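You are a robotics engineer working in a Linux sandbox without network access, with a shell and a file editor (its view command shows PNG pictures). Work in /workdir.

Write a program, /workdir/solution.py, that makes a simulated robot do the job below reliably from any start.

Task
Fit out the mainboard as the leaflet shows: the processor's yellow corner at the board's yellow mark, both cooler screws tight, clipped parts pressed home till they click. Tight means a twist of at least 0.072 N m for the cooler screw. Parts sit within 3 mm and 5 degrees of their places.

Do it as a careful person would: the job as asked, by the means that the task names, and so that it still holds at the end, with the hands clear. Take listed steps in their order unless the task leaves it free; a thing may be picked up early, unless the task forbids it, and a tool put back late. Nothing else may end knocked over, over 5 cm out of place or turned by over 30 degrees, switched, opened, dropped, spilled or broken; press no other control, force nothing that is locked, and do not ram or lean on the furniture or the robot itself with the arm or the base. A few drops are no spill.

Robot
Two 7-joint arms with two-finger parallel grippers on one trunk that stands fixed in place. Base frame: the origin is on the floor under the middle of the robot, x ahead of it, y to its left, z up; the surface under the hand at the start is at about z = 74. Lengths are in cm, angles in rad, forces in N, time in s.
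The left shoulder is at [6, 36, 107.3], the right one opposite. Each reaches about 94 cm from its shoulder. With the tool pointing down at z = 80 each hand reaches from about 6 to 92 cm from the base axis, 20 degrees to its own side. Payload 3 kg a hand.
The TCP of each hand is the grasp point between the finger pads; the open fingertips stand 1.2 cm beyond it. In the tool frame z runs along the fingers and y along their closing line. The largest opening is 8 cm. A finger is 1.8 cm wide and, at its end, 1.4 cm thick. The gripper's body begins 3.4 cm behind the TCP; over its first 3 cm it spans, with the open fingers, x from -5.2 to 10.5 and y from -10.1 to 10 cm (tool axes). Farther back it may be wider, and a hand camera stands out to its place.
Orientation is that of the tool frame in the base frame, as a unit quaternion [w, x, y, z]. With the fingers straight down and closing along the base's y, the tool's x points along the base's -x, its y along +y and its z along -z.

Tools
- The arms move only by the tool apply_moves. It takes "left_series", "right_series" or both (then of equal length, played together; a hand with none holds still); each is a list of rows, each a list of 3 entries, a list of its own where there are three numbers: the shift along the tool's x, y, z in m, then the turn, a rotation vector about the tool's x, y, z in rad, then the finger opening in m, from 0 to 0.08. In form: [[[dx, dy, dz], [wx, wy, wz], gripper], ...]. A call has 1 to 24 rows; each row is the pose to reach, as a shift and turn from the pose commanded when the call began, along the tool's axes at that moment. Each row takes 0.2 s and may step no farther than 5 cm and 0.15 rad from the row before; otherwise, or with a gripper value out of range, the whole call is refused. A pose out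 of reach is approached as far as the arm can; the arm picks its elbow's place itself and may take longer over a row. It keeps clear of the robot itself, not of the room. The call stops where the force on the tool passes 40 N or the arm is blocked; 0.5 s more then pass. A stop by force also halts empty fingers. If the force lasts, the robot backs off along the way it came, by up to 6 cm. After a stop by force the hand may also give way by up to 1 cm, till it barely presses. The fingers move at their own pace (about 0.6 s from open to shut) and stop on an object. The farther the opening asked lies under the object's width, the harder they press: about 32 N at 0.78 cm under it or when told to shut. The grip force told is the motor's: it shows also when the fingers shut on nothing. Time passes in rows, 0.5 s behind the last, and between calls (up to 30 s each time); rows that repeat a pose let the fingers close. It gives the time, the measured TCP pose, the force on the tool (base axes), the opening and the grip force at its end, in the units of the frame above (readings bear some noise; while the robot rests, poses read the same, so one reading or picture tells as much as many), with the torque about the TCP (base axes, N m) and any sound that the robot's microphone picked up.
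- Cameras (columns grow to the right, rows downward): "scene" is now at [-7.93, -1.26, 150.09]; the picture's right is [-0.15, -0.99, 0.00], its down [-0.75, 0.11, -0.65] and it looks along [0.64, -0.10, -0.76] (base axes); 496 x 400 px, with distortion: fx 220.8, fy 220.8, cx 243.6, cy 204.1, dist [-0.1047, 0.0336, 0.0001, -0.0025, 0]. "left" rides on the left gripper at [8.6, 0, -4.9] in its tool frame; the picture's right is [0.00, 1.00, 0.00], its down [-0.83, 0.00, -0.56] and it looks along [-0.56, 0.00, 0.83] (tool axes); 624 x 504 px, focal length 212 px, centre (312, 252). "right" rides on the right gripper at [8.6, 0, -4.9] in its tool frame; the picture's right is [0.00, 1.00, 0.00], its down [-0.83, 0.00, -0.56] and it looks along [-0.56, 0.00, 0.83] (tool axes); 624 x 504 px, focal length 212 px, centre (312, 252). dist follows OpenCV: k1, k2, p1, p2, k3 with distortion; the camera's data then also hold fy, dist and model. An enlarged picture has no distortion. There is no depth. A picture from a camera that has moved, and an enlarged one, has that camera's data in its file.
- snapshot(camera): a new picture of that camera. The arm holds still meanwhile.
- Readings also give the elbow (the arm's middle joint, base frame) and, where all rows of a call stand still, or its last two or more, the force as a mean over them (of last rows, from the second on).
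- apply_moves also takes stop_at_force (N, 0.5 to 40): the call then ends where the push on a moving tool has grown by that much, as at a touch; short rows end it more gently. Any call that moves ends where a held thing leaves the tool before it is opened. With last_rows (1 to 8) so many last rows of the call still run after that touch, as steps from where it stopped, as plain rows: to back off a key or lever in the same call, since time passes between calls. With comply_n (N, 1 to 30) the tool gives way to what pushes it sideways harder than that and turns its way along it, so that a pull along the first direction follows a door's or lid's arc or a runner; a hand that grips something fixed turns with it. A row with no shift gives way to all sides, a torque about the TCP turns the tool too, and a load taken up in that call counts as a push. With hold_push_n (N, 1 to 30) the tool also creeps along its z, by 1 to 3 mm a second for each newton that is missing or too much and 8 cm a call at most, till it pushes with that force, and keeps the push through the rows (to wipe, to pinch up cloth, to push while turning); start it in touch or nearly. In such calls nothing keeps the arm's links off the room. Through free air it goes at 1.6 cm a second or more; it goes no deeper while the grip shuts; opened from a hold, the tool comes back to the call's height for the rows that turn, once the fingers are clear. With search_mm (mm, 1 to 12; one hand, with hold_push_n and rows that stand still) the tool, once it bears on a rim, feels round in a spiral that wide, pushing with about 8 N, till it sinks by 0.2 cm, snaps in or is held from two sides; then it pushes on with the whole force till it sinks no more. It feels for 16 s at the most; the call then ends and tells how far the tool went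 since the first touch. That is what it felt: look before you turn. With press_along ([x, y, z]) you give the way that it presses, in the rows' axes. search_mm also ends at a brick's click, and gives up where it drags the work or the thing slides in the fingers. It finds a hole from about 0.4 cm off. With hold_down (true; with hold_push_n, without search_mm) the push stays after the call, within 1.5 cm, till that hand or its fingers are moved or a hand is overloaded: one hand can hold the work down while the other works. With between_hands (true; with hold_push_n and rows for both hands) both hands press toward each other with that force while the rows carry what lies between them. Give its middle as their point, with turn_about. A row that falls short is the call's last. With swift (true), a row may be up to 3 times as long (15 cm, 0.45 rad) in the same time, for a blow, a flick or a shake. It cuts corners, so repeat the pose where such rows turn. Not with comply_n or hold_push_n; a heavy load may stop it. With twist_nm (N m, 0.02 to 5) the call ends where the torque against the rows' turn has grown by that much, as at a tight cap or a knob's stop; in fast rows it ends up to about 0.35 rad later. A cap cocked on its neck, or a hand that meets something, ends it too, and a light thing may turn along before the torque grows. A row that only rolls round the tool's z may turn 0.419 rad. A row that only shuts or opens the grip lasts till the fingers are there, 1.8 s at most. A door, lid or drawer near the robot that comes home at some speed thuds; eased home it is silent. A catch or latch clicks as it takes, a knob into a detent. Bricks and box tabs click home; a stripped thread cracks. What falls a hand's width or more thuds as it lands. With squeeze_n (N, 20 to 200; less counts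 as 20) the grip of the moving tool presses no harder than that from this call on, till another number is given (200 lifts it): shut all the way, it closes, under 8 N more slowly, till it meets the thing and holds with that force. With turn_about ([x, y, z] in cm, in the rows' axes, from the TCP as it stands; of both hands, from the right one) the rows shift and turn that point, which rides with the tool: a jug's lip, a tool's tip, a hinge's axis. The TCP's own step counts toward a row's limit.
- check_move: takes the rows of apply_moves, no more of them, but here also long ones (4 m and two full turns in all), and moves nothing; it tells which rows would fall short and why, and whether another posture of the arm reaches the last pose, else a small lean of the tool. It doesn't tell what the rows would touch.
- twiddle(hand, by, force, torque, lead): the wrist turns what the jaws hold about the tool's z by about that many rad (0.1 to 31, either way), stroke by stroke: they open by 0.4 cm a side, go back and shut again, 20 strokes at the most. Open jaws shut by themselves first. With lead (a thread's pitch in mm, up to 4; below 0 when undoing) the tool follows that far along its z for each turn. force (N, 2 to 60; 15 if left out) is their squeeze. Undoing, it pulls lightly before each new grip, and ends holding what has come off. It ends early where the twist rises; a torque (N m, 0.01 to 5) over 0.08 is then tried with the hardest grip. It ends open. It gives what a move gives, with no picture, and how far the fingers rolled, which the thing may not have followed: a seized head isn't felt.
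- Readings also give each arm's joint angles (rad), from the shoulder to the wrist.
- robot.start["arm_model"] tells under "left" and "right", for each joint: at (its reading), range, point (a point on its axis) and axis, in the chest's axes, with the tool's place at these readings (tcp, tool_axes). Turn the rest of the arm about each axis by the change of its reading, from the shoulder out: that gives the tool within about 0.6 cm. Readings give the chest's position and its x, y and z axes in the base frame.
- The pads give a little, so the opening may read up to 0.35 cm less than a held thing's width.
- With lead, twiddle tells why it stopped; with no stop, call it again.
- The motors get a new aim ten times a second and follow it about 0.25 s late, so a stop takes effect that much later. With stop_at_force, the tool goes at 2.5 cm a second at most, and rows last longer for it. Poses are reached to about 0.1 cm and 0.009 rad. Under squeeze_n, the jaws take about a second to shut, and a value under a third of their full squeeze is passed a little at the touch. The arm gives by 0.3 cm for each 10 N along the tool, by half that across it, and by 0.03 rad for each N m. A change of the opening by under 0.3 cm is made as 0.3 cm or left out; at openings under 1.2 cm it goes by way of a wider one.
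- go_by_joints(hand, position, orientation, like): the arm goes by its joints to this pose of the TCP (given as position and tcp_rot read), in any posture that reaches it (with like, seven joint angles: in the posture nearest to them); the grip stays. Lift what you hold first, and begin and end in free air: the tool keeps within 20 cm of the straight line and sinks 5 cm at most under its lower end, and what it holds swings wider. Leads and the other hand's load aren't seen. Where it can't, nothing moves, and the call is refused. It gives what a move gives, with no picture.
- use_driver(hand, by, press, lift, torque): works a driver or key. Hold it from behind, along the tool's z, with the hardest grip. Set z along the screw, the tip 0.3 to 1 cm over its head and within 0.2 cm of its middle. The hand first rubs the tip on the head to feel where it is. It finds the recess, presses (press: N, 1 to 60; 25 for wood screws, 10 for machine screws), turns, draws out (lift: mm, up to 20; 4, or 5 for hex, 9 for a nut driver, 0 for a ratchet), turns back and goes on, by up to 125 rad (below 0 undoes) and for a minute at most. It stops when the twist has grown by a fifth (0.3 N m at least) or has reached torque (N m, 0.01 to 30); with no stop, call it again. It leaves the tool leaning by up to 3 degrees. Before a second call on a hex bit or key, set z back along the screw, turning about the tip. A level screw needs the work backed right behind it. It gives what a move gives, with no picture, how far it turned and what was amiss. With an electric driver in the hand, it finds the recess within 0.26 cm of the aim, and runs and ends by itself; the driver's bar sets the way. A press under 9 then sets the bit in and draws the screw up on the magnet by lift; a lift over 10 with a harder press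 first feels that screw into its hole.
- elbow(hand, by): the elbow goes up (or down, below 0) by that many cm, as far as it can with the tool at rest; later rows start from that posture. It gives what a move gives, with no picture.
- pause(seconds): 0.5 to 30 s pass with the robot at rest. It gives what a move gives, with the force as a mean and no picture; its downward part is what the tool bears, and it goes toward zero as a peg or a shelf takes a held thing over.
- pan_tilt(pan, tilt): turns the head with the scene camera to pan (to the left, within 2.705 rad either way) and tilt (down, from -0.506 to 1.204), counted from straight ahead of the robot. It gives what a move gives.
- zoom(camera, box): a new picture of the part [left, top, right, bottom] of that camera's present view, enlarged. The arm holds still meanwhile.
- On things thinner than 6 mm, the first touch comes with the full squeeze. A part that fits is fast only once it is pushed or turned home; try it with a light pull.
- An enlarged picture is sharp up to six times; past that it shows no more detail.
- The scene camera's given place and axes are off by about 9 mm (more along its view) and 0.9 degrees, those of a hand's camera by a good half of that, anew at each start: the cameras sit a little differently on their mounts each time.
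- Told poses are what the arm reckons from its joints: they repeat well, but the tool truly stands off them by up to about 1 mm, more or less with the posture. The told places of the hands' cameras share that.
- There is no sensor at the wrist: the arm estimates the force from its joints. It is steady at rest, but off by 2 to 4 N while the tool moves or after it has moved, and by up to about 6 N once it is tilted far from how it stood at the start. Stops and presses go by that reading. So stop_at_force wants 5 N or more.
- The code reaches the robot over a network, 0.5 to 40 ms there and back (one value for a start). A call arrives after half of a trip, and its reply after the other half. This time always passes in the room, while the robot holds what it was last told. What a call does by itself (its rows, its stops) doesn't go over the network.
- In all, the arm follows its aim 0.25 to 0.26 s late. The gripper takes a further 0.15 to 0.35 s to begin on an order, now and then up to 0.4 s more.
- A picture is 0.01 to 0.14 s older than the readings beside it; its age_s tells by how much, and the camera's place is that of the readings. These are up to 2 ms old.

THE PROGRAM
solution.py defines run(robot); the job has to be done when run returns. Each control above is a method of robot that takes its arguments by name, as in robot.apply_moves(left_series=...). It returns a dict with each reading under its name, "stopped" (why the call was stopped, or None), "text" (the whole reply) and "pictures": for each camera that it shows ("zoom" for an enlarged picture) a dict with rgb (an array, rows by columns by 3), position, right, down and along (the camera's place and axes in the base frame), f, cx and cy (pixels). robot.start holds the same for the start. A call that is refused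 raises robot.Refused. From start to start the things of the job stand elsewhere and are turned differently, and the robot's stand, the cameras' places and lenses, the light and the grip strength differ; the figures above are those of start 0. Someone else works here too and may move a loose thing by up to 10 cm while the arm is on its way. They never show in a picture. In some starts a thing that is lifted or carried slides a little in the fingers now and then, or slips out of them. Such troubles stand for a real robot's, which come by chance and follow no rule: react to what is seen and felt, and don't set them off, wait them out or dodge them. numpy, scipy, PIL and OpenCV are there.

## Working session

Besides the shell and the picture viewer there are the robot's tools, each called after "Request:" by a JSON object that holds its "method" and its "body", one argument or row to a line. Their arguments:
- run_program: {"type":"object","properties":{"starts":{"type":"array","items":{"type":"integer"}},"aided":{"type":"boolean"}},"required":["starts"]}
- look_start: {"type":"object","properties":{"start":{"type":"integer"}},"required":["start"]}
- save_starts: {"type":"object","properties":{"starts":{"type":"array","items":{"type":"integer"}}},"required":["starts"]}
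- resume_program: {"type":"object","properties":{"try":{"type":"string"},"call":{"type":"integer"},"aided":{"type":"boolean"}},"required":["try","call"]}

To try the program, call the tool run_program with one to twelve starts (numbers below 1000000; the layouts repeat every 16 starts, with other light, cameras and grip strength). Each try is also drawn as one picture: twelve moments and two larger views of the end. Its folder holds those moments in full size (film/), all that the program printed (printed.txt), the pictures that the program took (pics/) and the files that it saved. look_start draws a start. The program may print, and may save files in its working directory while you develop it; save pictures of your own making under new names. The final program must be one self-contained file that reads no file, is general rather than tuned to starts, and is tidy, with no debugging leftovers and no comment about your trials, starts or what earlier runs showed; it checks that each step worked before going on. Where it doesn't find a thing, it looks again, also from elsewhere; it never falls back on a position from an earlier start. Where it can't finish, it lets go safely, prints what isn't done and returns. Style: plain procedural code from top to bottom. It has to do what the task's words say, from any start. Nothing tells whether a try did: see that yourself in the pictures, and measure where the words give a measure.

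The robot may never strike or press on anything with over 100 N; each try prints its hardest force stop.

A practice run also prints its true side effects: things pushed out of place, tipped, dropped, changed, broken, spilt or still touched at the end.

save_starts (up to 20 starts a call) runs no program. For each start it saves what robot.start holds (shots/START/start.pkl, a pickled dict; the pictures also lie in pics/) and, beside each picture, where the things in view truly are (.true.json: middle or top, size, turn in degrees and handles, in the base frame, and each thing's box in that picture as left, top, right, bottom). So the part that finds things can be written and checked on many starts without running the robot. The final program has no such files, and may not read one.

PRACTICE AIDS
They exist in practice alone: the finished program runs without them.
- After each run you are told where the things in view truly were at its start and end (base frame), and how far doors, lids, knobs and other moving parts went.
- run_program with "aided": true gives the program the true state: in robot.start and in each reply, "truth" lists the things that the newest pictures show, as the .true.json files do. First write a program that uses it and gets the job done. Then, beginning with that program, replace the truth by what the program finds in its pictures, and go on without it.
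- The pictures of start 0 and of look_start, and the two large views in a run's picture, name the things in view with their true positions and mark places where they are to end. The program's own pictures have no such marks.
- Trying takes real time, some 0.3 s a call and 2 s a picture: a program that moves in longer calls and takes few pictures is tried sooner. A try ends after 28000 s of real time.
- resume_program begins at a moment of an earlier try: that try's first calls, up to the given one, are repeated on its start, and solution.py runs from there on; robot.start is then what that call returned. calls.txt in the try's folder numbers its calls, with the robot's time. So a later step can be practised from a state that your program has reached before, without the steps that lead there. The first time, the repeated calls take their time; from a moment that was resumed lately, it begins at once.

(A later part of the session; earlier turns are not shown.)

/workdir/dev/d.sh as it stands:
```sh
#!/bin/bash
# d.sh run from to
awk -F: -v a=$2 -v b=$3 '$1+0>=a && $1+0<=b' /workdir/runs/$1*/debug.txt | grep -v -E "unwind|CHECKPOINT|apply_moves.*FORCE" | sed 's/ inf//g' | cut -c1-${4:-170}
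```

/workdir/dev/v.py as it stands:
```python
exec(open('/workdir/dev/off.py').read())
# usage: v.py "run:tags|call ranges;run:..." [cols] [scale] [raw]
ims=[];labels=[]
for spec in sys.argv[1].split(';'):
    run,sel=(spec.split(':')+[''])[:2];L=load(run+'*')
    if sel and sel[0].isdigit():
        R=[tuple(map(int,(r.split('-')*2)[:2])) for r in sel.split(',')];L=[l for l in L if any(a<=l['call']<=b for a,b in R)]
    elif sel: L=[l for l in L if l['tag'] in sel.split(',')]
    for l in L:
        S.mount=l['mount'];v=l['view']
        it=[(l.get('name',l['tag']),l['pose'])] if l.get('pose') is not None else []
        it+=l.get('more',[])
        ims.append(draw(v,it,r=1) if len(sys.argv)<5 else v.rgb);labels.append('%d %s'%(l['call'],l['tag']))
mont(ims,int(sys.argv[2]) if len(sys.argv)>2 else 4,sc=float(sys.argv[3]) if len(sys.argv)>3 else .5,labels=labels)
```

```bash
cd /workdir && dev/d.sh 036_start145 205 282 150 | grep -v "seat costs"; echo; dev/d.sh 036_start146 205 285 150| grep -v "seat costs"; grep -E "^(22[0-9]|23[0-9]|240)\b" runs/036_start145/calls.txt | cut -c1-120
```

```text
205: TRUE held low sink off(tool) [-0.03 -0.04 -0.  ] in tool [-0.01 -0.05  1.21] yaw -72.0 tilt 0 belief (53.43 28.84 77.45 y-72.1 t0.0)
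205: in hand low sink [0.00 0.01 -0.02 | -0.0 0.0 -0.1] 0.95 1.51
208: TRUE held low sink off(tool) [-0.08  0.01 -0.03] in tool [-0.05  0.    1.16] yaw -94.0 tilt 0 belief (49.90 -0.92 78.12 y-93.7 t0.1)
208: dots ('[0.03 -0.03 0.00 | 0.0 0.1 0.1]', 27)
209: TRUE held low sink off(tool) [-0.08  0.01 -0.03] in tool [-0.05  0.    1.16] yaw -94.0 tilt 0 belief (49.90 -0.92 78.12 y-93.7 t0.1)
209: in hand low sink [0.01 0.00 -0.01 | -0.0 0.0 -0.1] 0.92 1.51
213: over [0.00 0.00 1.06 | 0.1 -0.0 -0.1]
214: lowered [0.01 0.02 0.14 | 0.1 -0.0 -0.1]
215: push 18 (50.01 -0.96 77.78 y86.4 t179.7) l f[-5.2,6.1,19.0] tq[0.09,0.33,0.12] w1.51 g37 | 
216:     apply_moves l f[-7.2,8.4,25.5] tq[0.02,0.33,0.12] w1.51 g36 | heard: snap
216: push 25 (49.98 -0.94 77.68 y86.3 t179.8) l f[-7.2,8.4,25.5] tq[0.02,0.33,0.12] w1.51 g36 | heard: snap
216: seated [0.00 0.01 0.02 | 0.2 -0.1 -0.2]
221: TRUE moved low regulator heat sink [50.0, -0.9, 76.5] -94.0 0 first [53.5 28.8 74.7 -7.2  0. ]
221: after [-0.02 -0.00 0.02 | 0.0 0.1 -0.1] 0.92
225: inspect tall sink (54.95 51.58 74.00 y174.1 t0.0) (54.90 51.50 73.99 y174.1 t0.0) 0.96 [1.449]
225: plan tall sink 26 [1.1, 1.3, 1.8] ('left', '[-0.00 0.00 2.20 | -0.0 -0.0 -180.0]', 5.3999999999999995, False)
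230: hover tall sink [-0.00 0.02 -0.01 | 0.0 -0.0 -0.0] 0.93 2.0
233: reach in [-0.03 -0.02 -0.00 | -0.0 -0.0 -0.1]
234: shut 4.52 4.6 l f[1.8,-0.8,-0.8] tq[0.07,0.18,-0.1] w4.52 g37 | 
237: TRUE held tall sink off(tool) [-0.05 -0.03 -0.07] in tool [-0.02 -0.01  1.03] yaw -6.0 tilt 0 belief (54.85 51.53 77.43 y174.0 t0.0)
237: in hand tall sink [-0.01 -0.02 -0.00 | 0.1 0.1 0.0] 0.94 4.52
239:     apply_moves l f[0.3,1.0,-1.4] tq[-0.18,-0.06,0.04] w0.00 g30 | stopped in row 6 (left hand): the held thing left the tool; the commanded pose
240: Trying again: the tall sink has slipped out of the fingers
247: TRUE moved tall regulator heat sink [54.4, 6.9, 77.4] -67.0 0 first [54.9 51.5 75.1 -0.6  0. ]
275: inspect tall sink (87.90 -36.80 74.00 y-86.7 t0.0) (88.28 -37.45 74.00 y-86.8 t0.0) 0.11 [0.007]
278: inspect tall sink (88.36 -36.72 74.00 y-84.8 t0.0) (88.81 -35.88 74.00 y-55.5 t0.0) 0.07 [0.007]
281: inspect tall sink (88.74 -38.84 74.00 y-85.5 t0.0) (87.48 -37.60 74.00 y-57.6 t0.0) 0.09 [0.007]
281: Trying again: the tall sink is not to be seen

206: reach in [0.05 0.01 -0.03 | 0.0 -0.1 0.2]
207: shut 4.51 4.6 r f[0.8,0.5,1.9] tq[0.03,0.09,0.18] w4.51 g39 | 
210: TRUE held tall sink off(tool) [ 0.02  0.03 -0.04] in tool [-0.04  0.03  1.09] yaw -160.0 tilt 0 belief (46.27 17.42 77.46 y20.1 t0.0)
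210: in hand tall sink [0.00 0.00 -0.00 | -0.0 0.2 0.0] 0.99 4.51
214: TRUE held tall sink off(tool) [ 0.04 -0.02  0.21] in tool [-0.02 -0.03  1.33] yaw 90.0 tilt 1 belief (56.18 -1.46 78.11 y-89.8 t0.2)
214: dots ('[-0.03 0.01 -0.02 | 0.0 -0.0 -0.1]', 37)
215: TRUE held tall sink off(tool) [ 0.04 -0.02  0.21] in tool [-0.02 -0.03  1.33] yaw 90.0 tilt 1 belief (56.18 -1.46 78.11 y-89.8 t0.2)
215: in hand tall sink [-0.01 0.00 0.25 | 0.0 1.1 -0.2] 0.96 4.51
217: over [0.01 -0.02 1.05 | 0.1 0.1 -0.0]
218: lowered [-0.05 -0.02 0.16 | 0.1 0.1 -0.0]
219: push 18 (56.21 -1.44 78.32 y-90.0 t178.6) r f[-5.9,-4.6,17.9] tq[-0.05,0.19,0.11] w4.51 g39 | 
220:     apply_moves r f[-8.9,-6.1,24.5] tq[-0.08,0.26,0.12] w4.51 g39 | heard: snap
220: push 25 (56.21 -1.48 78.24 y-89.8 t178.5) r f[-8.9,-6.1,24.5] tq[-0.08,0.26,0.12] w4.51 g39 | heard: snap
220: seated [-0.02 0.02 0.05 | 0.1 0.2 0.1]
225: TRUE moved tall regulator heat sink [56.2, -1.4, 76.9] 90.0 0 first [ 46.3  17.4  75.1 -16.    0. ]
225: after [0.02 -0.03 0.05 | -0.0 -0.0 -0.0] 0.93
230: inspect drive sink (46.28 35.72 74.00 y36.1 t0.0) (46.30 35.74 73.99 y36.5 t0.0) 0.9 [1.23]
230: plan drive sink 35 [2.5, 2.6, 2.7] ('left', '[-0.27 0.00 2.00 | 0.0 12.0 -0.0]', 3.0, False)
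234: hover drive sink [0.00 0.06 -0.01 | 0.0 0.0 0.0] 0.98 1.0
237: reach in [0.02 0.08 0.02 | -0.2 0.0 0.2]
246: shut 2.06 2.2 l f[-1.0,0.3,1.1] tq[0.11,-0.06,-0.01] w2.06 g39 | 
249: TRUE held drive sink off(tool) [ 0.05  0.02 -0.01] in tool [-0.51 -0.01  1.4 ] yaw 36.0 tilt 0 belief (46.25 35.81 77.48 y36.5 t0.0)
249: in hand drive sink [0.00 0.03 -0.01 | -0.2 0.0 -0.0] 0.98 2.06
253: TRUE held drive sink off(tool) [ 0.05 -0.03  0.14] in tool [-0.51 -0.03  1.55] yaw -90.0 tilt 2 belief (50.33 -6.37 78.13 y-90.0 t0.2)
253: dots ('[0.01 0.00 0.02 | 0.0 -0.0 0.1]', 44)
254: TRUE held drive sink off(tool) [ 0.05 -0.03  0.14] in tool [-0.51 -0.03  1.55] yaw -90.0 tilt 2 belief (50.33 -6.37 78.13 y-90.0 t0.2)
254: in hand drive sink [-0.01 0.00 0.05 | 0.1 1.1 -0.2] 0.79 2.06
255:     apply_moves l f[-1.7,0.4,-0.1] tq[0.01,-0.04,0.0] w0.00 g29 | stopped in row 1 (left hand): the held thing left the tool; the commanded pose 
256: Trying again: the drive sink has slipped out of the fingers
261: TRUE moved drive heat sink [50.4, -6.4, 76.4] -91.0 0 first [46.3 35.8 74.5  3.6  0. ]
284: Trying again: the drive sink is not to be seen
220 310.8 s pause
221 310.8 s zoom
222 313.3 s apply_moves
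223 315.6 s apply_moves
224 316.6 s pause
225 316.6 s zoom
226 318.0 s apply_moves
227 319.1 s elbow
228 320.8 s apply_moves
229 321.8 s pause
230 321.8 s zoom
231 322.8 s apply_moves
232 323.8 s pause
233 325.3 s apply_moves
234 327.1 s apply_moves
235 328.9 s apply_moves
236 329.9 s pause
237 329.9 s zoom
238 332.4 s apply_moves
239 334.1 s apply_moves
240 335.6 s pause
```

```bash
cd /workdir && dev/d.sh 036_start149 70 125 150 | grep -v "seat costs"; echo; dev/d.sh 036_start149 528 575 150| grep -v "seat costs"; echo; dev/d.sh 036_start149 625 750 150| grep -v "seat costs" | cut -c1-150 | grep -v -E "over|lowered|dots"
```

```text
71: inspect screw 2 (82.84 10.92 74.17 y0.0 t75.0) (87.72 10.87 74.81 y-96.4 t95.1) 0.38 [0.293]
74: inspect screw 2 (57.38 7.77 74.80 y-160.5 t0.0) (57.34 7.67 74.80 y-141.9 t0.0) 0.24 [0.178]
77: inspect screw 2 (53.99 6.57 74.80 y-160.5 t0.0) (53.86 6.52 74.80 y-113.1 t0.0) 0.92 [0.975]
80: inspect processor (45.04 6.94 75.50 y-81.0 t0.0) (44.92 6.96 75.51 y-80.8 t0.0) 0.93 [0.957]
80: yellow [0.52  0.014 0.024 0.031]
80: plan processor 48 [1.4, 1.5, 1.6] ('right', '[0.00 0.00 1.40 | 0.0 -0.0 -180.0]', 3.55, False)
88: hover processor [-0.01 0.03 -0.02 | 0.0 -0.0 -0.2] 0.91 1.0
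93: reach in [-0.03 -0.00 -0.01 | -0.2 -0.2 0.0]
94: shut 3.19 3.15 r f[0.1,-0.5,3.3] tq[-0.15,0.1,0.02] w3.19 g29 | 
97: TRUE held processor off(tool) [ 0.07  0.07 -0.  ] in tool [0.12 0.08 1.2 ] yaw -81.0 tilt 0 belief (44.96 6.98 78.88 y-80.9 t0.2)
97: in hand processor [0.01 0.02 0.00 | 0.0 0.0 0.0] 0.98 3.19
98:     apply_moves r f[0.7,-0.2,0.5] tq[-0.05,0.27,-0.1] w0.00 g23 | stopped in row 3 (right hand): the held thing left the tool; the commanded pose 
99: Trying again: the processor has slipped out of the fingers
105: TRUE moved processor [46.3, 11.3, 74.5] -85.0 10 first [44.9  7.  75.7 -8.1  0. ]
113: inspect processor (46.40 11.40 75.50 y95.2 t0.0) (46.15 11.34 75.49 y95.4 t0.0) 0.51 [0.548]
113: yellow [0.022 0.002 0.501 0.021]
116: inspect processor (46.40 11.40 75.50 y95.2 t0.0) (46.29 11.28 74.35 y95.2 t9.7) 0.96 [0.966]
116: yellow [0.011 0.008 0.541 0.018]
116: plan processor 19 [1.2, 1.7, 1.8] ('right', '[0.00 0.00 1.40 | 0.0 -0.0 -180.0]', 3.55, False)
125: hover processor [0.01 0.04 -0.00 | -0.0 -0.0 -0.2] 0.99 1.0

528: driver back [-0.01 0.06 0.11 | 0.0 -0.0 0.1]
534: inspect fan (56.71 30.21 74.00 y-37.1 t0.0) (56.67 30.21 74.02 y-36.8 t0.0) 0.99 [1.135]
534: plan fan 32 [1.3, 1.3, 1.3] ('left', '[-0.00 0.00 1.45 | -0.0 -0.0 0.0]', 6.8, False)
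538: hover fan [0.02 -0.03 0.01 | 0.0 0.0 0.0] 1.0 2.0
545: reach in [0.07 0.02 0.05 | -0.2 0.1 0.2]
548: shut 5.94 6 l f[1.0,1.6,-0.1] tq[-0.11,0.0,-0.2] w5.94 g29 | 
549:     apply_moves l f[0.2,0.8,-0.1] tq[-0.04,-0.12,-0.18] w2.65 g0 | stopped in row 5 (left hand): the held thing left the tool; the commanded pose
550: Trying again: the fan has slipped out of the fingers
560: inspect fan (56.93 30.27 74.00 y-125.3 t0.0) (56.90 30.26 74.03 y-126.1 t0.0) 0.98 [1.192]
560: plan fan 31 [1.3, 1.3, 1.3] ('left', '[-0.00 0.00 1.45 | 0.0 -0.0 90.0]', 6.8, False)
564: hover fan [-0.03 -0.02 -0.00 | 0.0 0.0 -0.1] 0.98 2.0
567: reach in [-0.03 0.00 0.06 | -0.3 -0.1 0.1]
568: shut 5.94 6 l f[-0.5,1.4,0.3] tq[-0.15,-0.13,-0.08] w5.94 g30 | 
571: TRUE held fan off(tool) [-0.02 -0.01  0.01] in tool [ 0.01 -0.01  0.66] yaw -36.0 tilt 0 belief (56.89 30.31 77.56 y-126.1 t0.1)
571: in hand fan [0.00 0.01 0.02 | -0.0 0.1 -0.0] 0.9 5.94
574: TRUE held fan off(tool) [-0.05 -0.01  0.04] in tool [-0.02 -0.    0.7 ] yaw 4.0 tilt 0 belief (54.05 -6.20 81.59 y-86.1 t0.2)
574: dots None
575: TRUE held fan off(tool) [-0.05 -0.01  0.04] in tool [-0.02 -0.    0.7 ] yaw 4.0 tilt 0 belief (54.05 -6.20 81.59 y-86.1 t0.2)
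575: dots ('[-0.07 -0.07 0.01 | 0.0 0.0 0.1]', 61)

625:     apply_moves r f[-11.8,-9.2,29.0] tq[0.16,0.25,-0.12] w0.63 g28 | heard: snap
625: push 30 (62.08 -7.00 78.79 y-85.7 t179.6) r f[-11.8,-9.2,29.0] tq[0.16,0.25,-0.12] w0.63 g28 | heard: snap
625: seated [0.05 -0.05 -0.11 | -0.1 -0.2 -0.0]
630: TRUE moved memory stick [62.0, -6.9, 77.6] 4.0 0 first [ 47.8 -34.6  76.3  16.5   0. ]
630: after [0.03 -0.02 0.06 | 0.1 0.2 -0.1] 0.74
634: inspect memory 2 (52.04 -35.74 74.60 y165.4 t0.0) (52.06 -35.72 74.60 y165.5 t0.0) 0.86 [1.176]
634: plan memory 2 7 [1.7, 2.0, 2.6] ('right', '[-0.00 0.00 3.10 | 0.0 -0.0 90.0]', 1.42, False)
639: Trying again: the memory 2 is no longer where it was
643: inspect memory 2 (52.06 -35.72 74.60 y165.5 t0.0) (52.08 -35.71 74.59 y165.5 t0.0) 0.86 [1.172]
643: plan memory 2 7 [1.7, 2.0, 2.6] ('right', '[-0.00 0.00 3.10 | 0.0 -0.0 90.0]', 1.42, False)
651: reach in [0.05 -0.00 -0.02 | -0.1 -0.1 -0.1]
652: shut 0.63 0.62 r f[-0.5,-0.7,-1.3] tq[0.16,-0.08,-0.12] w0.63 g29 | 
655: TRUE held memory 2 off(tool) [ 0.02 -0.06  0.  ] in tool [ 0.02 -0.06  1.37] yaw 165.0 tilt 1 belief (52.15 -35.73 78.05 y165.4 t0.0)
655: in hand memory 2 [0.05 0.03 -0.01 | 0.4 0.3 -0.0] 0.79 0.63
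660: TRUE held memory 2 off(tool) [-0.08  0.04  0.04] in tool [-0.03  0.05  1.39] yaw 4.0 tilt 0 belief (64.44 -6.78 78.09 y4.1 t0.1)
661: TRUE held memory 2 off(tool) [-0.08  0.04  0.04] in tool [-0.03  0.05  1.39] yaw 4.0 tilt 0 belief (64.44 -6.78 78.09 y4.1 t0.1)
661: in hand memory 2 [0.03 -0.01 -0.04 | 0.0 0.2 0.1] 0.77 0.63
671: push 18 (64.53 -6.76 79.02 y-85.9 t179.5) r f[-5.8,-4.9,18.7] tq[0.14,0.0,0.02] w0.63 g29 | 
672:     apply_moves r f[-11.7,-7.0,25.3] tq[0.04,-0.18,0.06] w0.63 g28 | heard: snap
672: push 25 (64.45 -6.80 78.90 y-85.9 t179.6) r f[-11.7,-7.0,25.3] tq[0.04,-0.18,0.06] w0.63 g28 | heard: snap
672: seated [0.04 -0.10 0.02 | -0.2 -0.3 -0.2]
677: TRUE moved memory stick [64.4, -6.8, 77.6] 4.0 0 first [ 47.8 -34.6  76.3  16.5   0. ]
677: after [-0.00 -0.02 0.00 | -0.0 -0.0 0.0] 0.66
682: inspect network card (58.56 -37.02 74.60 y-104.6 t0.0) (58.54 -36.98 74.60 y-104.6 t0.0) 0.77 [1.032]
682: plan network card 11 [0.9, 1.0, 1.2] ('right', '[0.30 -0.30 4.40 | 0.0 0.0 -180.0]', 1.56, False)
689: reach in [-0.02 -0.02 0.03 | -0.0 0.3 0.1]
690: shut 0.76 0.76 r f[1.1,-1.4,-0.6] tq[0.14,0.1,0.01] w0.76 g29 | 
693: TRUE held network card off(tool) [-0.02  0.07 -0.04] in tool [0.62 0.4  1.33] yaw -105.0 tilt 0 belief (58.47 -36.99 78.06 y-104.4 t0.1)
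693: in hand network card [-0.00 -0.02 0.00 | 0.0 -0.0 0.1] 0.88 0.8
698: TRUE held network card off(tool) [-0.03 -0.03 -0.05] in tool [0.6  0.28 1.32] yaw 4.0 tilt 0 belief (49.97 -19.49 77.95 y4.1 t0.0)
699: TRUE held network card off(tool) [-0.03 -0.03 -0.05] in tool [0.6  0.28 1.32] yaw 4.0 tilt 0 belief (49.97 -19.49 77.95 y4.1 t0.0)
699: in hand network card [0.02 0.00 -0.01 | -0.2 0.0 -0.0] 0.85 0.8
709: push 18 (50.33 -19.71 80.26 y4.1 t179.7) r f[-5.0,-1.2,17.5] tq[-0.06,0.17,-0.06] w0.80 g29 | 
710:     apply_moves r f[-9.6,-3.4,27.6] tq[-0.04,0.18,0.0] w0.80 g29 | heard: snap
710: push 25 (50.29 -19.71 80.17 y4.1 t179.3) r f[-9.6,-3.4,27.6] tq[-0.04,0.18,0.0] w0.80 g29 | heard: snap
710: seated [0.03 0.01 0.08 | -0.2 -0.4 -0.1]
715: TRUE moved network card [50.9, -20.0, 78.8] 4.0 0 first [ 57.7 -37.7  77.6 -10.5   0.1]
715: after [-0.00 0.02 0.02 | -0.2 -0.1 -0.1] 0.8
720: inspect video card (57.47 -43.64 76.19 y75.6 t70.0) (57.50 -43.54 76.20 y75.7 t70.0) 0.48 [1.246]
723: inspect video card (57.47 -43.64 76.19 y75.6 t70.0) (57.59 -43.61 75.64 y75.6 t56.4) 0.75 [1.42]
723: plan video card 9 [5.2, 5.4, 5.7] ('right', '[-1.30 -0.93 5.30 | -28.0 -0.0 0.0]', 4.365555555555555, False)
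730: reach in [-0.01 0.03 -0.02 | 0.1 0.2 0.2]
731: shut 2.1 2.01 r f[-4.8,2.9,10.9] tq[-0.18,-0.01,-0.03] w2.10 g28 | 
734: TRUE held video card off(tool) [ 0.25  0.3  -1.31] in tool [-2.72  0.06  1.03] yaw 76.0 tilt 28 belief (58.80 -43.82 76.59 y75.6 t28.2)
734: in hand video card [-0.78 -0.02 -0.11 | -1.3 5.6 1.4] 0.41 2.1
738: TRUE held video card off(tool) [ 0.82  0.24 -1.56] in tool [-2.69 -0.04  0.96] yaw 6.0 tilt 6 belief (52.78 -14.81 77.96 y4.4 t0.2)
739: TRUE held video card off(tool) [ 0.82  0.24 -1.56] in tool [-2.69 -0.04  0.96] yaw 6.0 tilt 6 belief (52.78 -14.81 77.96 y4.4 t0.2)
739: in hand video card [0.01 -0.01 -0.02 | -0.1 -0.4 0.0] 0.4 2.1
747: push 18 (51.04 -15.61 80.69 y-174.6 t174.5) r f[-2.2,-3.1,16.4] tq[0.2,-0.02,0.02] w2.10 g29 | 
748: push 25 (51.05 -15.60 80.68 y-174.6 t174.0) r f[-5.0,-3.8,22.0] tq[0.22,0.0,0.04] w2.10 g29 | 
749: push 30 (51.05 -15.61 80.68 y-174.4 t173.8) r f[-6.6,-4.7,26.5] tq[0.27,-0.31,0.01] w2.10 g29 | 
749: Traceback (most recent call last):
```

```bash
cd /workdir && dev/d.sh 036_start144 340 400 170 | grep -v -E "TRUE|dots|reach in" | sed 's/ l f.*//; s/ r f.*//' ; echo; dev/d.sh 036_start144 490 545 170| grep -v -E "dots|reach in|seat costs"| sed 's/ l f.*//; s/ r f.*//; s/in tool.*yaw/yaw/'; echo; dev/d.sh 036_start147 430 470 170| grep -v -E "dots|reach in|seat costs"| sed 's/ l f.*//; s/ r f.*//; s/in tool.*yaw/yaw/'; echo; dev/d.sh 036_start148 375 490 170| grep -v -E "dots|reach in|seat costs"| sed 's/ l f.*//; s/ r f.*//; s/in tool.*yaw/yaw/'
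```

```text
343: hover screw 1 [0.04 0.02 0.15 | 2.3 0.0 -0.6] 0.71 1.5
355: shut 0.25 0.45
358: in hand screw 1 [0.02 0.00 -0.03 | -0.0 0.3 -0.0] 0.72 0.25
358: seat costs [inf
358: Trying again: the screw 1 cannot be passed to the other hand
359: put down screw 1 (52.12 3.00 74.17 y180.0 t75.0)
365: in hand screw 1 [0.03 -0.00 -0.01 | 0.0 -0.1 -0.0] 0.75 0.25
377: inspect screw 1 (52.12 3.00 74.17 y180.0 t75.0) (52.09 3.11 74.17 y177.8 t75.0) 0.81 [0.81]
377: plan screw 1 28 [0.8,,] ('right', '[-1.13 -0.00 0.07 | 0.0 -75.0 0.0]', 1.25, False)
385: hover screw 1 [-0.02 0.05 -0.06 | 2.1 -0.0 -0.6] 0.8 1.5
395: shut 0.25 0.45
398: in hand screw 1 [0.01 -0.00 -0.01 | -0.0 0.4 0.0] 0.7 0.25
398: seat costs [inf
398: handover (62.00 23.82 81.82 y90.1 t32.6) [0.16 0.00 2.11 | -15.7 0.0 -179.3] 0.9 1.25

495: TRUE held screw 2 off(tool) [-0.03 -0.12  0.03] yaw -13.0 tilt 1 belief (64.29 -18.58 78.52 y166.0 t0.2)
496: TRUE held screw 2 off(tool) [-0.03 -0.12  0.03] yaw -13.0 tilt 1 belief (64.29 -18.58 78.52 y166.0 t0.2)
496: in hand screw 2 [0.02 -0.00 -0.02 | 0.6 0.7 -0.1] 0.94 0.78
504: over [0.01 -0.02 0.83 | -0.2 -0.1 -0.1]
505: lowered [0.01 -0.02 -0.00 | -0.2 -0.1 -0.1]
505: seated [0.01 -0.02 -0.00 | -0.2 -0.1 -0.1]
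510: TRUE moved bare mainboard [58.6, -13.9, 76.1] 174.0 0 first [ 58.6 -14.3  76.1  17.3   0. ]
510: TRUE moved cooler screw [64.2, -18.6, 77.1] -13.0 0 first [58.1  9.4 74.4 16.6  7.5]
510: after [0.00 0.00 0.00 | 0.0 0.0 0.0] 0.0
510: Trying again: the screw 2 does not sit right
517: inspect screw 2 (64.20 -18.55 76.43 y166.0 t0.0) (64.24 -18.61 76.43 y162.4 t0.0) 0.89 [0.917]
517: plan screw 2 8 [3.7, 3.7, 3.7] ('right', '[0.10 0.00 2.22 | -31.3 0.0 177.3]', 1.7000000000000002, False)
521: hover screw 2 [0.03 -0.01 0.00 | 0.0 0.0 0.0] 0.83 1.25
525: shut 0.78 0.9
528: TRUE held screw 2 off(tool) [0.04 0.   0.03] yaw -13.0 tilt 0 belief (64.15 -18.52 79.92 y162.4 t0.0)
528: in hand screw 2 [0.01 -0.00 -0.02 | -0.2 0.6 -0.1] 0.88 0.78
531: TRUE held screw 2 off(tool) [-0.03 -0.01  0.01] yaw -10.0 tilt 1 belief (64.27 -18.59 78.62 y165.8 t0.1)
532: TRUE held screw 2 off(tool) [-0.03 -0.01  0.01] yaw -10.0 tilt 1 belief (64.27 -18.59 78.62 y165.8 t0.1)
532: in hand screw 2 [0.03 -0.00 -0.02 | -0.3 -0.0 -0.1] 0.86 0.78
540: over [-0.06 0.05 0.85 | 0.1 0.1 -0.0]
541: lowered [-0.11 -0.01 0.58 | 0.1 0.1 -0.0]
542: lowered [-0.03 0.00 0.57 | 0.1 0.1 -0.0]
545: TRUE held screw 2 off(tool) [-0.11 -0.01  0.06] yaw -10.0 tilt 1 belief (64.12 -18.77 77.89 y165.4 t0.1)

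432: TRUE held screw 2 off(tool) [-0.01 -0.09  0.06] yaw 173.0 tilt 1 belief (45.70 -10.79 78.55 y-6.4 t0.2)
433: TRUE held screw 2 off(tool) [-0.01 -0.09  0.06] yaw 173.0 tilt 1 belief (45.70 -10.79 78.55 y-6.4 t0.2)
433: in hand screw 2 [0.02 0.01 -0.01 | 0.2 0.2 -0.0] 0.92 0.78
441: over [-0.06 0.04 0.86 | 0.2 -0.0 -0.0]
442: lowered [-0.03 -0.00 0.06 | 0.2 -0.0 -0.0]
442: seated [-0.03 -0.00 0.06 | 0.2 -0.0 -0.0]
447: TRUE moved cooler screw [45.7, -10.7, 77.1] 173.0 0 first [61.1 11.5 74.4  0.6  7.5]
447: after [-0.00 0.00 0.00 | 0.0 0.0 -0.0] 0.0
447: Trying again: the screw 2 does not sit right
454: inspect screw 2 (45.68 -10.73 76.41 y-6.4 t0.0) (45.69 -10.68 76.42 y-4.6 t0.0) 0.97 [1.174]
454: plan screw 2 28 [3.5, 3.5, 3.5] ('left', '[0.10 0.00 2.22 | 0.0 -20.0 -0.0]', 1.7000000000000002, False)
461: hover screw 2 [-0.07 -0.03 0.01 | -0.0 -0.0 0.0] 0.88 1.25
469: shut 0.78 0.9

379: TRUE held screw 1 off(tool) [-0.11 -0.03 -0.04] yaw -102.0 tilt 1 belief (51.25 -19.51 78.55 y76.2 t0.1)
380: TRUE held screw 1 off(tool) [-0.11 -0.03 -0.04] yaw -102.0 tilt 1 belief (51.25 -19.51 78.55 y76.2 t0.1)
380: in hand screw 1 [0.02 0.00 -0.01 | -0.3 0.2 0.0] 0.89 0.8
388: over [0.06 -0.04 0.79 | -0.0 -0.0 0.1]
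389: lowered [0.07 0.00 0.00 | -0.0 -0.0 0.2]
389: seated [0.07 0.00 0.00 | -0.0 -0.0 0.2]
394: TRUE moved cooler screw [51.3, -19.6, 77.1] -102.0 0 first [64.5  1.4 74.4 15.1  7.5]
394: after [-0.00 0.00 0.00 | 0.0 0.0 0.0] 0.0
394: Trying again: the screw 1 does not sit right
400: inspect screw 1 (51.34 -19.59 76.38 y76.1 t0.0) (51.30 -19.58 76.38 y68.4 t0.0) 0.97 [0.903]
400: plan screw 1 26 [1.2, 1.2, 1.7] ('left', '[-0.39 -0.23 2.12 | -0.0 -0.0 -150.0]', 1.7000000000000002, False)
409: hover screw 1 [-0.65 0.33 0.00 | -0.0 0.0 -0.0] 0.33 1.25
409: Trying again: the screw 1 is no longer where it was
415: inspect screw 1 (51.30 -19.58 76.38 y68.4 t0.0) (51.30 -19.57 76.38 y70.7 t0.0) 0.96 [0.959]
415: plan screw 1 32 [1.1, 1.1, 1.7] ('left', '[-0.45 -0.00 2.12 | 0.0 0.0 -180.0]', 1.7000000000000002, False)
424: hover screw 1 [-0.05 -0.04 -0.00 | 0.0 0.0 -0.0] 0.7 1.25
432: shut 0.78 0.9
435: TRUE held screw 1 off(tool) [-0.01 -0.01 -0.04] yaw -101.0 tilt 0 belief (51.31 -19.59 79.86 y70.7 t0.0)
435: in hand screw 1 [0.06 0.00 -0.02 | -0.4 0.1 -0.1] 0.87 0.78
438: TRUE held screw 1 off(tool) [-0.03 -0.02  0.01] yaw -81.0 tilt 0 belief (51.32 -19.57 78.51 y90.8 t0.3)
439: TRUE held screw 1 off(tool) [-0.03 -0.02  0.01] yaw -81.0 tilt 0 belief (51.32 -19.57 78.51 y90.8 t0.3)
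439: in hand screw 1 [0.07 -0.00 -0.05 | -0.2 -0.6 -0.0] 0.95 0.78
441: over [-0.03 -0.02 0.86 | -0.1 0.2 0.2]
442: lowered [-0.01 -0.00 0.04 | -0.1 0.2 0.2]
442: seated [-0.01 -0.00 0.04 | -0.1 0.2 0.2]
447: TRUE moved cooler screw [51.2, -19.5, 77.1] -80.0 0 first [64.5  1.4 74.4 15.1  7.5]
447: after [0.01 -0.01 -0.00 | 0.4 0.3 -0.0] 0.93
453: inspect screw 2 (61.06 -2.01 74.17 y-73.2 t75.0) (61.04 -2.03 74.17 y-73.5 t75.0) 0.68 [0.791]
453: plan screw 2 15 [1.3,,] ('left', '[-1.13 -0.00 0.07 | 0.0 -75.0 0.0]', 1.25, False)
461: hover screw 2 [-0.02 0.02 -0.05 | -0.3 0.0 0.1] 0.67 1.5
469: shut 0.27 0.45
472: TRUE held screw 2 off(tool) [-0.1  -0.02 -0.02] yaw 116.0 tilt 75 belief (61.09 -1.95 77.59 y-73.1 t75.0)
472: in hand screw 2 [-0.01 -0.01 -0.03 | -0.0 0.6 0.0] 0.73 0.27
472: handover (62.00 0.00 81.72 y-90.1 t27.8) [-0.10 0.00 2.22 | 0.0 20.0 0.0] 0.9 1.25
478: TRUE held screw 2 off(tool) [-0.11 -0.02  0.09] yaw 92.0 tilt 27 belief (62.02 -0.03 81.76 y-90.0 t27.9)
478: in hand screw 2 [0.01 0.01 -0.01 | -0.0 0.1 0.0] 0.77 0.27
481: TRUE held screw 2 off(tool) [-0.11 -0.01  0.08] yaw 92.0 tilt 27 belief (62.01 -0.04 81.76 y-90.2 t27.9)
481: taker sees [-0.01 -0.01 -0.01 | 0.0 0.4 -0.0] 0.89
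485: shut 0.8 0.9
490: TRUE held screw 2 off(tool) [-0.09  0.08 -0.1 ] yaw 92.0 tilt 27 belief (62.02 -0.04 81.78 y-90.2 t28.3)
490: in hand screw 2 [0.02 0.01 -0.04 | 0.3 0.1 0.1] 0.85 0.8
490: Trying again: the left hand has no clear way
```

```bash
cd /workdir && python3 dev/v.py "036_start144:500-512;036_start147:437-449;036_start148:385-410" 4 0.5
```

```text
(no output)
```

View /tmp/a.png

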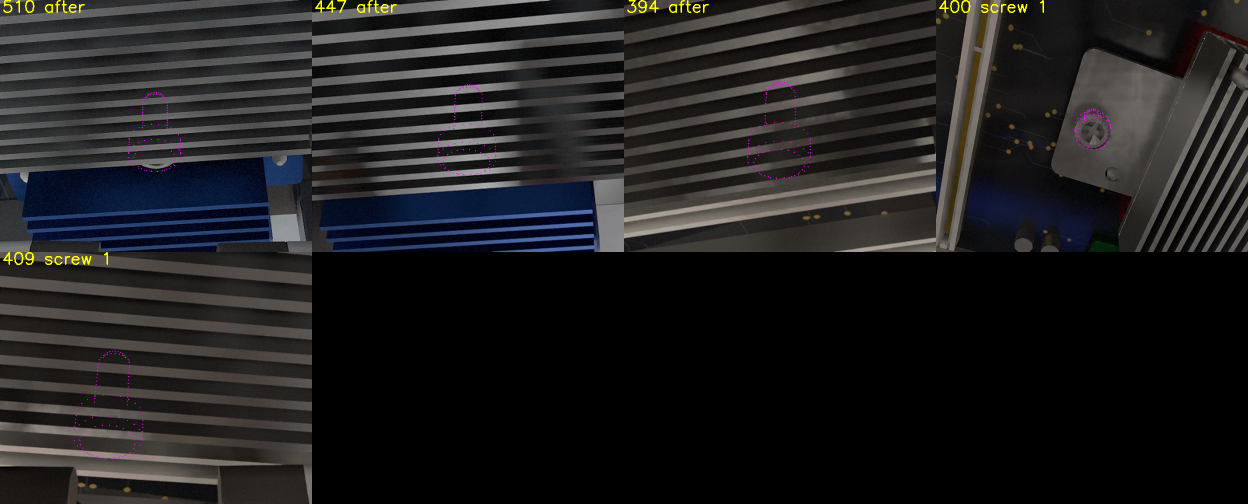

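```bash
cd /workdir && dev/d.sh 036_start144 760 835 190 | grep -v -E "dots|reach in" | sed 's/in tool.*yaw/yaw/' ; echo; dev/d.sh 036_start147 720 762 250| grep -v -E "dots|reach in|seat costs"| sed 's/in tool.*yaw/yaw/'; grep -E "^(stand|video card|holder)" <(cut -d' ' -f2- runs/036_start147/debug.txt)
```

```text
764: TRUE moved network card [65.0, -5.4, 78.8] 173.0 0 first [ 59.1 -43.   77.6  -8.1   0.1]
764: after [-0.02 0.02 0.08 | -0.1 0.1 0.1] 0.91
769: inspect video card (63.70 -48.63 76.30 y-22.0 t90.0) (63.53 -48.58 76.30 y-21.7 t90.0) 0.71 [1.33]
772: inspect video card (63.70 -48.63 76.30 y-22.0 t90.0) (63.61 -48.62 76.90 y-22.1 t94.6) 0.79 [1.41]
772: plan video card 24 [-2.0,,] ('right', '[7.40 0.10 3.44 | -90.0 -0.0 0.0]', 6.59, False)
777: hover video card [-0.01 -0.01 -0.00 | -0.0 0.2 -0.0] 0.96 2.0
781: shut 5.58 5.79 r f[-0.3,0.5,1.1] tq[-0.12,-0.07,-0.04] w5.58 g35 | 
784: TRUE held video card off(tool) [ 0.08  0.07 -0.06] yaw -21.0 tilt 94 belief (63.62 -48.61 80.34 y-22.1 t94.3)
784: in hand video card [0.00 0.06 -0.01 | 0.0 0.2 -0.3] 0.98 5.58
784: seat costs [inf]
784: handover (46.57 -3.43 81.67 y179.9 t48.3) [0.30 -0.93 5.30 | 0.0 -0.0 0.0] 2.01 3.0
788: Trying again: the left hand has no clear way
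789: put down video card (51.58 20.62 75.97 y180.0 t90.0)
796: TRUE held video card off(tool) [0.01 0.09 0.04] yaw -180.0 tilt 90 belief (51.63 20.63 78.93 y-179.7 t90.0)
796: in hand video card [0.00 0.01 -0.02 | 0.0 -0.4 -0.0] 0.97 5.58
807: TRUE moved video card [49.8, 23.9, 75.1] -180.0 90 first [ 64.  -52.2  75.6  -2.2   9.4]
807: inspect video card (51.58 20.62 75.97 y180.0 t90.0) (51.48 20.69 75.97 y-179.8 t90.0) 0.88 [1.49]
810: inspect video card (51.58 20.62 75.97 y180.0 t90.0) (51.49 20.69 76.02 y-179.8 t89.5) 0.81 [1.439]
810: plan video card 59 [-2.0,,] ('right', '[7.40 0.10 3.43 | -90.0 -0.0 0.0]', 6.59, False)
818: hover video card [-0.11 -0.01 -0.07 | 0.0 0.1 -0.0] 1.0 2.0
826: shut 5.58 5.79 r f[-1.8,1.3,2.6] tq[-0.18,-0.19,0.01] w5.58 g35 | 
829: TRUE held video card off(tool) [-0.04  0.18 -0.03] yaw -179.0 tilt 90 belief (51.59 20.60 79.42 y-179.7 t89.5)
829: in hand video card [-0.00 0.09 -0.01 | -0.4 -0.0 -0.3] 0.89 5.58
829: seat costs [inf]
829: handover (46.59 -3.40 81.66 y-179.8 t48.6) [0.30 -0.93 5.30 | 0.0 -0.0 0.0] 2.01 3.0
835: Trying again: the left hand has no clear way

722: TRUE moved video card [66.5, -28.7, 75.3] 4.0 84 first [ 66.9 -34.7  75.4  -3.7   8.8]
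722: TRUE moved cross screwdriver [71.4, -36.6, 84.3] -91.0 5 first [ 74.  -49.9  84.1  -8.5   0.1]
722: inspect video card (67.67 -31.04 76.30 y-37.4 t90.0) (67.19 -30.94 74.75 y-69.1 t85.4) 0.25 [0.77]
726: TRUE moved cross screwdriver [70.9, -37.0, 84.1] -69.0 2 first [ 74.  -49.9  84.1  -8.5   0.1]
730:     apply_moves r f[0.9,0.4,0.9] tq[0.05,0.11,0.01] w2.40 g0 | stops so far: 1, the hardest at 67 N|stopped in row 14 (right hand): the force on the tool passed its limit at 67 N (the readings are from after the stop); the commanded pose is now 
730: TRAVEL short 1.461686738880599 0.8096195603150553 stopped in row 14 (right hand): the force on the tool passed its limit at 67 N (the readings are from after the stop); the commanded pose is now the measured one [ 0.009  0.492  0.124  1.841 -0.0
731: TRAVEL short 1.2167647353000888 2.571245135389581 None [ 0.026  0.497  0.103  1.841 -0.129  0.803  0.087]
732: TRAVEL short 1.1839157130024152 2.6854753721674176 None [ 0.031  0.497  0.101  1.847 -0.129  0.789  0.094]
733:     apply_moves r f[0.1,1.4,1.0] tq[-0.06,0.1,0.04] w2.40 g0 | stops so far: 2, the hardest at 67 N|stopped in row 4 (right hand): the force on the tool passed its limit at 47 N (the readings are from after the stop); the commanded pose is now t
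733: TRAVEL short 1.507748243230507 10.896101678692045 stopped in row 4 (right hand): the force on the tool passed its limit at 47 N (the readings are from after the stop); the commanded pose is now the measured one [ 0.072  0.501  0.049  1.826 -0.10
734: TRAVEL short 1.5054171309847484 1.34750277178767 None [ 0.073  0.485  0.033  1.852 -0.051  0.801  0.443]
735:     apply_moves r f[0.5,1.0,2.7] tq[-0.1,0.08,-0.01] w2.40 g0 | stops so far: 3, the hardest at 67 N|stopped in row 2 (right hand): the force on the tool passed its limit at 42 N (the readings are from after the stop); the commanded pose is now 
735: TRAVEL short 1.239146771253259 3.350029471797697 stopped in row 2 (right hand): the force on the tool passed its limit at 42 N (the readings are from after the stop); the commanded pose is now the measured one [ 0.099  0.49   0.007  1.848 -0.087
736: TRAVEL short 1.6164352538347873 2.925744168697566 None [-0.019  0.482  0.175  1.871 -0.159  0.759 -0.309]
737:     apply_moves r f[-0.4,0.7,1.1] tq[-0.06,0.09,-0.02] w2.40 g0 | stops so far: 4, the hardest at 67 N|stopped in row 2 (right hand): the force on the tool passed its limit at 44 N (the readings are from after the stop); the commanded pose is no
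737: TRAVEL short 1.5819411731151736 2.6265000420742917 stopped in row 2 (right hand): the force on the tool passed its limit at 44 N (the readings are from after the stop); the commanded pose is now the measured one [-0.014  0.489  0.168  1.859 -0.1
740: TRUE moved cross screwdriver [71.1, -37.2, 84.1] -48.0 2 first [ 74.  -49.9  84.1  -8.5   0.1]
740: inspect video card (64.49 -25.37 76.30 y4.2 t90.0) (64.39 -25.46 76.29 y3.8 t90.0) 0.8 [1.316]
743: inspect video card (64.49 -25.37 76.30 y4.2 t90.0) (64.41 -25.39 75.92 y3.6 t85.3) 0.75 [1.144]
743: plan video card 13 [-1.9,,] ('right', '[7.40 0.10 3.43 | -90.0 -0.0 0.0]', 6.59, False)
747:     apply_moves r f[2.5,1.2,2.9] tq[-0.12,0.2,0.09] w6.54 g0 | stops so far: 5, the hardest at 67 N|stopped in row 8 (right hand): the force on the tool passed its limit at 40 N (the readings are from after the stop); the commanded pose is now t
747: TRAVEL short 4.041537481431663 0.9046489676601015 stopped in row 8 (right hand): the force on the tool passed its limit at 40 N (the readings are from after the stop); the commanded pose is now the measured one [ 0.236  0.689 -0.113  1.733 -0.02
748:     apply_moves r f[-0.8,3.0,4.5] tq[-0.26,0.06,0.02] w6.52 g0 | stops so far: 6, the hardest at 67 N|stopped in row 3 (right hand): the force on the tool passed its limit at 45 N (the readings are from after the stop); the commanded pose is now
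748: TRAVEL short 3.5345200141506843 1.2251622690970838 stopped in row 3 (right hand): the force on the tool passed its limit at 45 N (the readings are from after the stop); the commanded pose is now the measured one [ 0.244  0.705 -0.122  1.724 -0.0
749:     apply_moves r f[-1.8,1.5,5.7] tq[-0.18,-0.01,-0.1] w6.52 g0 | stops so far: 7, the hardest at 67 N|stopped in row 2 (right hand): the force on the tool passed its limit at 48 N (the readings are from after the stop); the commanded pose is no
749: TRAVEL short 3.5334977858536467 1.0372569059323378 stopped in row 2 (right hand): the force on the tool passed its limit at 48 N (the readings are from after the stop); the commanded pose is now the measured one [ 0.241  0.703 -0.12   1.73  -0.0
749: Trying again: the right hand does not get there
752: TRUE moved cross screwdriver [68.4, -37.6, 84.3] -52.0 6 first [ 74.  -49.9  84.1  -8.5   0.1]
752: inspect video card (64.41 -25.39 75.92 y3.6 t85.3) (64.40 -25.37 75.94 y3.9 t85.3) 0.88 [1.394]
755: TRUE moved cross screwdriver [69.2, -37.7, 84.1] -64.0 2 first [ 74.  -49.9  84.1  -8.5   0.1]
755: inspect video card (64.41 -25.39 75.92 y3.6 t85.3) (64.41 -25.38 75.95 y3.9 t85.2) 0.69 [1.175]
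755: plan video card 13 [-1.9,,] ('right', '[7.40 0.10 3.43 | -90.0 -0.0 0.0]', 6.59, False)
758:     apply_moves r f[-1.2,1.8,6.1] tq[-0.15,0.04,-0.01] w6.53 g0 | stops so far: 8, the hardest at 67 N|stopped in row 8 (right hand): the force on the tool passed its limit at 61 N (the readings are from after the stop); the commanded pose is no
758: TRAVEL short 3.522943119326096 0.20359429579934146 stopped in row 8 (right hand): the force on the tool passed its limit at 61 N (the readings are from after the stop); the commanded pose is now the measured one [ 0.23   0.693 -0.106  1.745 -0.0
759:     apply_moves r f[-0.2,1.9,5.9] tq[-0.06,0.15,-0.05] w6.52 g0 | stops so far: 9, the hardest at 67 N|stopped in row 2 (right hand): the force on the tool passed its limit at 47 N (the readings are from after the stop); the commanded pose is no
759: TRAVEL short 3.4990971784461955 1.05599760714527 stopped in row 2 (right hand): the force on the tool passed its limit at 47 N (the readings are from after the stop); the commanded pose is now the measured one [ 0.244  0.703 -0.117  1.731 -0.037
760:     apply_moves r f[-3.0,2.8,5.5] tq[-0.06,-0.01,-0.08] w6.51 g0 | stops so far: 10, the hardest at 67 N|stopped in row 2 (right hand): the force on the tool passed its limit at 50 N (the readings are from after the stop); the commanded pose is 
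760: TRAVEL short 3.521456707623175 1.515489438048338 stopped in row 2 (right hand): the force on the tool passed its limit at 50 N (the readings are from after the stop); the commanded pose is now the measured one [ 0.246  0.707 -0.119  1.728 -0.044
760: Trying again: the right hand does not get there
stand [1.31 1.3  0.91] (75.46 -54.29 74.00 y95.5 t0.0)
video card [1.31 1.21 1.17] (68.46 -31.47 76.30 y-37.1 t90.0)
stand [1.31 1.31 0.9 ] (74.39 -53.93 74.00 y94.8 t0.0)
video card [1.37 1.22 1.19] (67.67 -31.04 76.30 y-37.4 t90.0)
```

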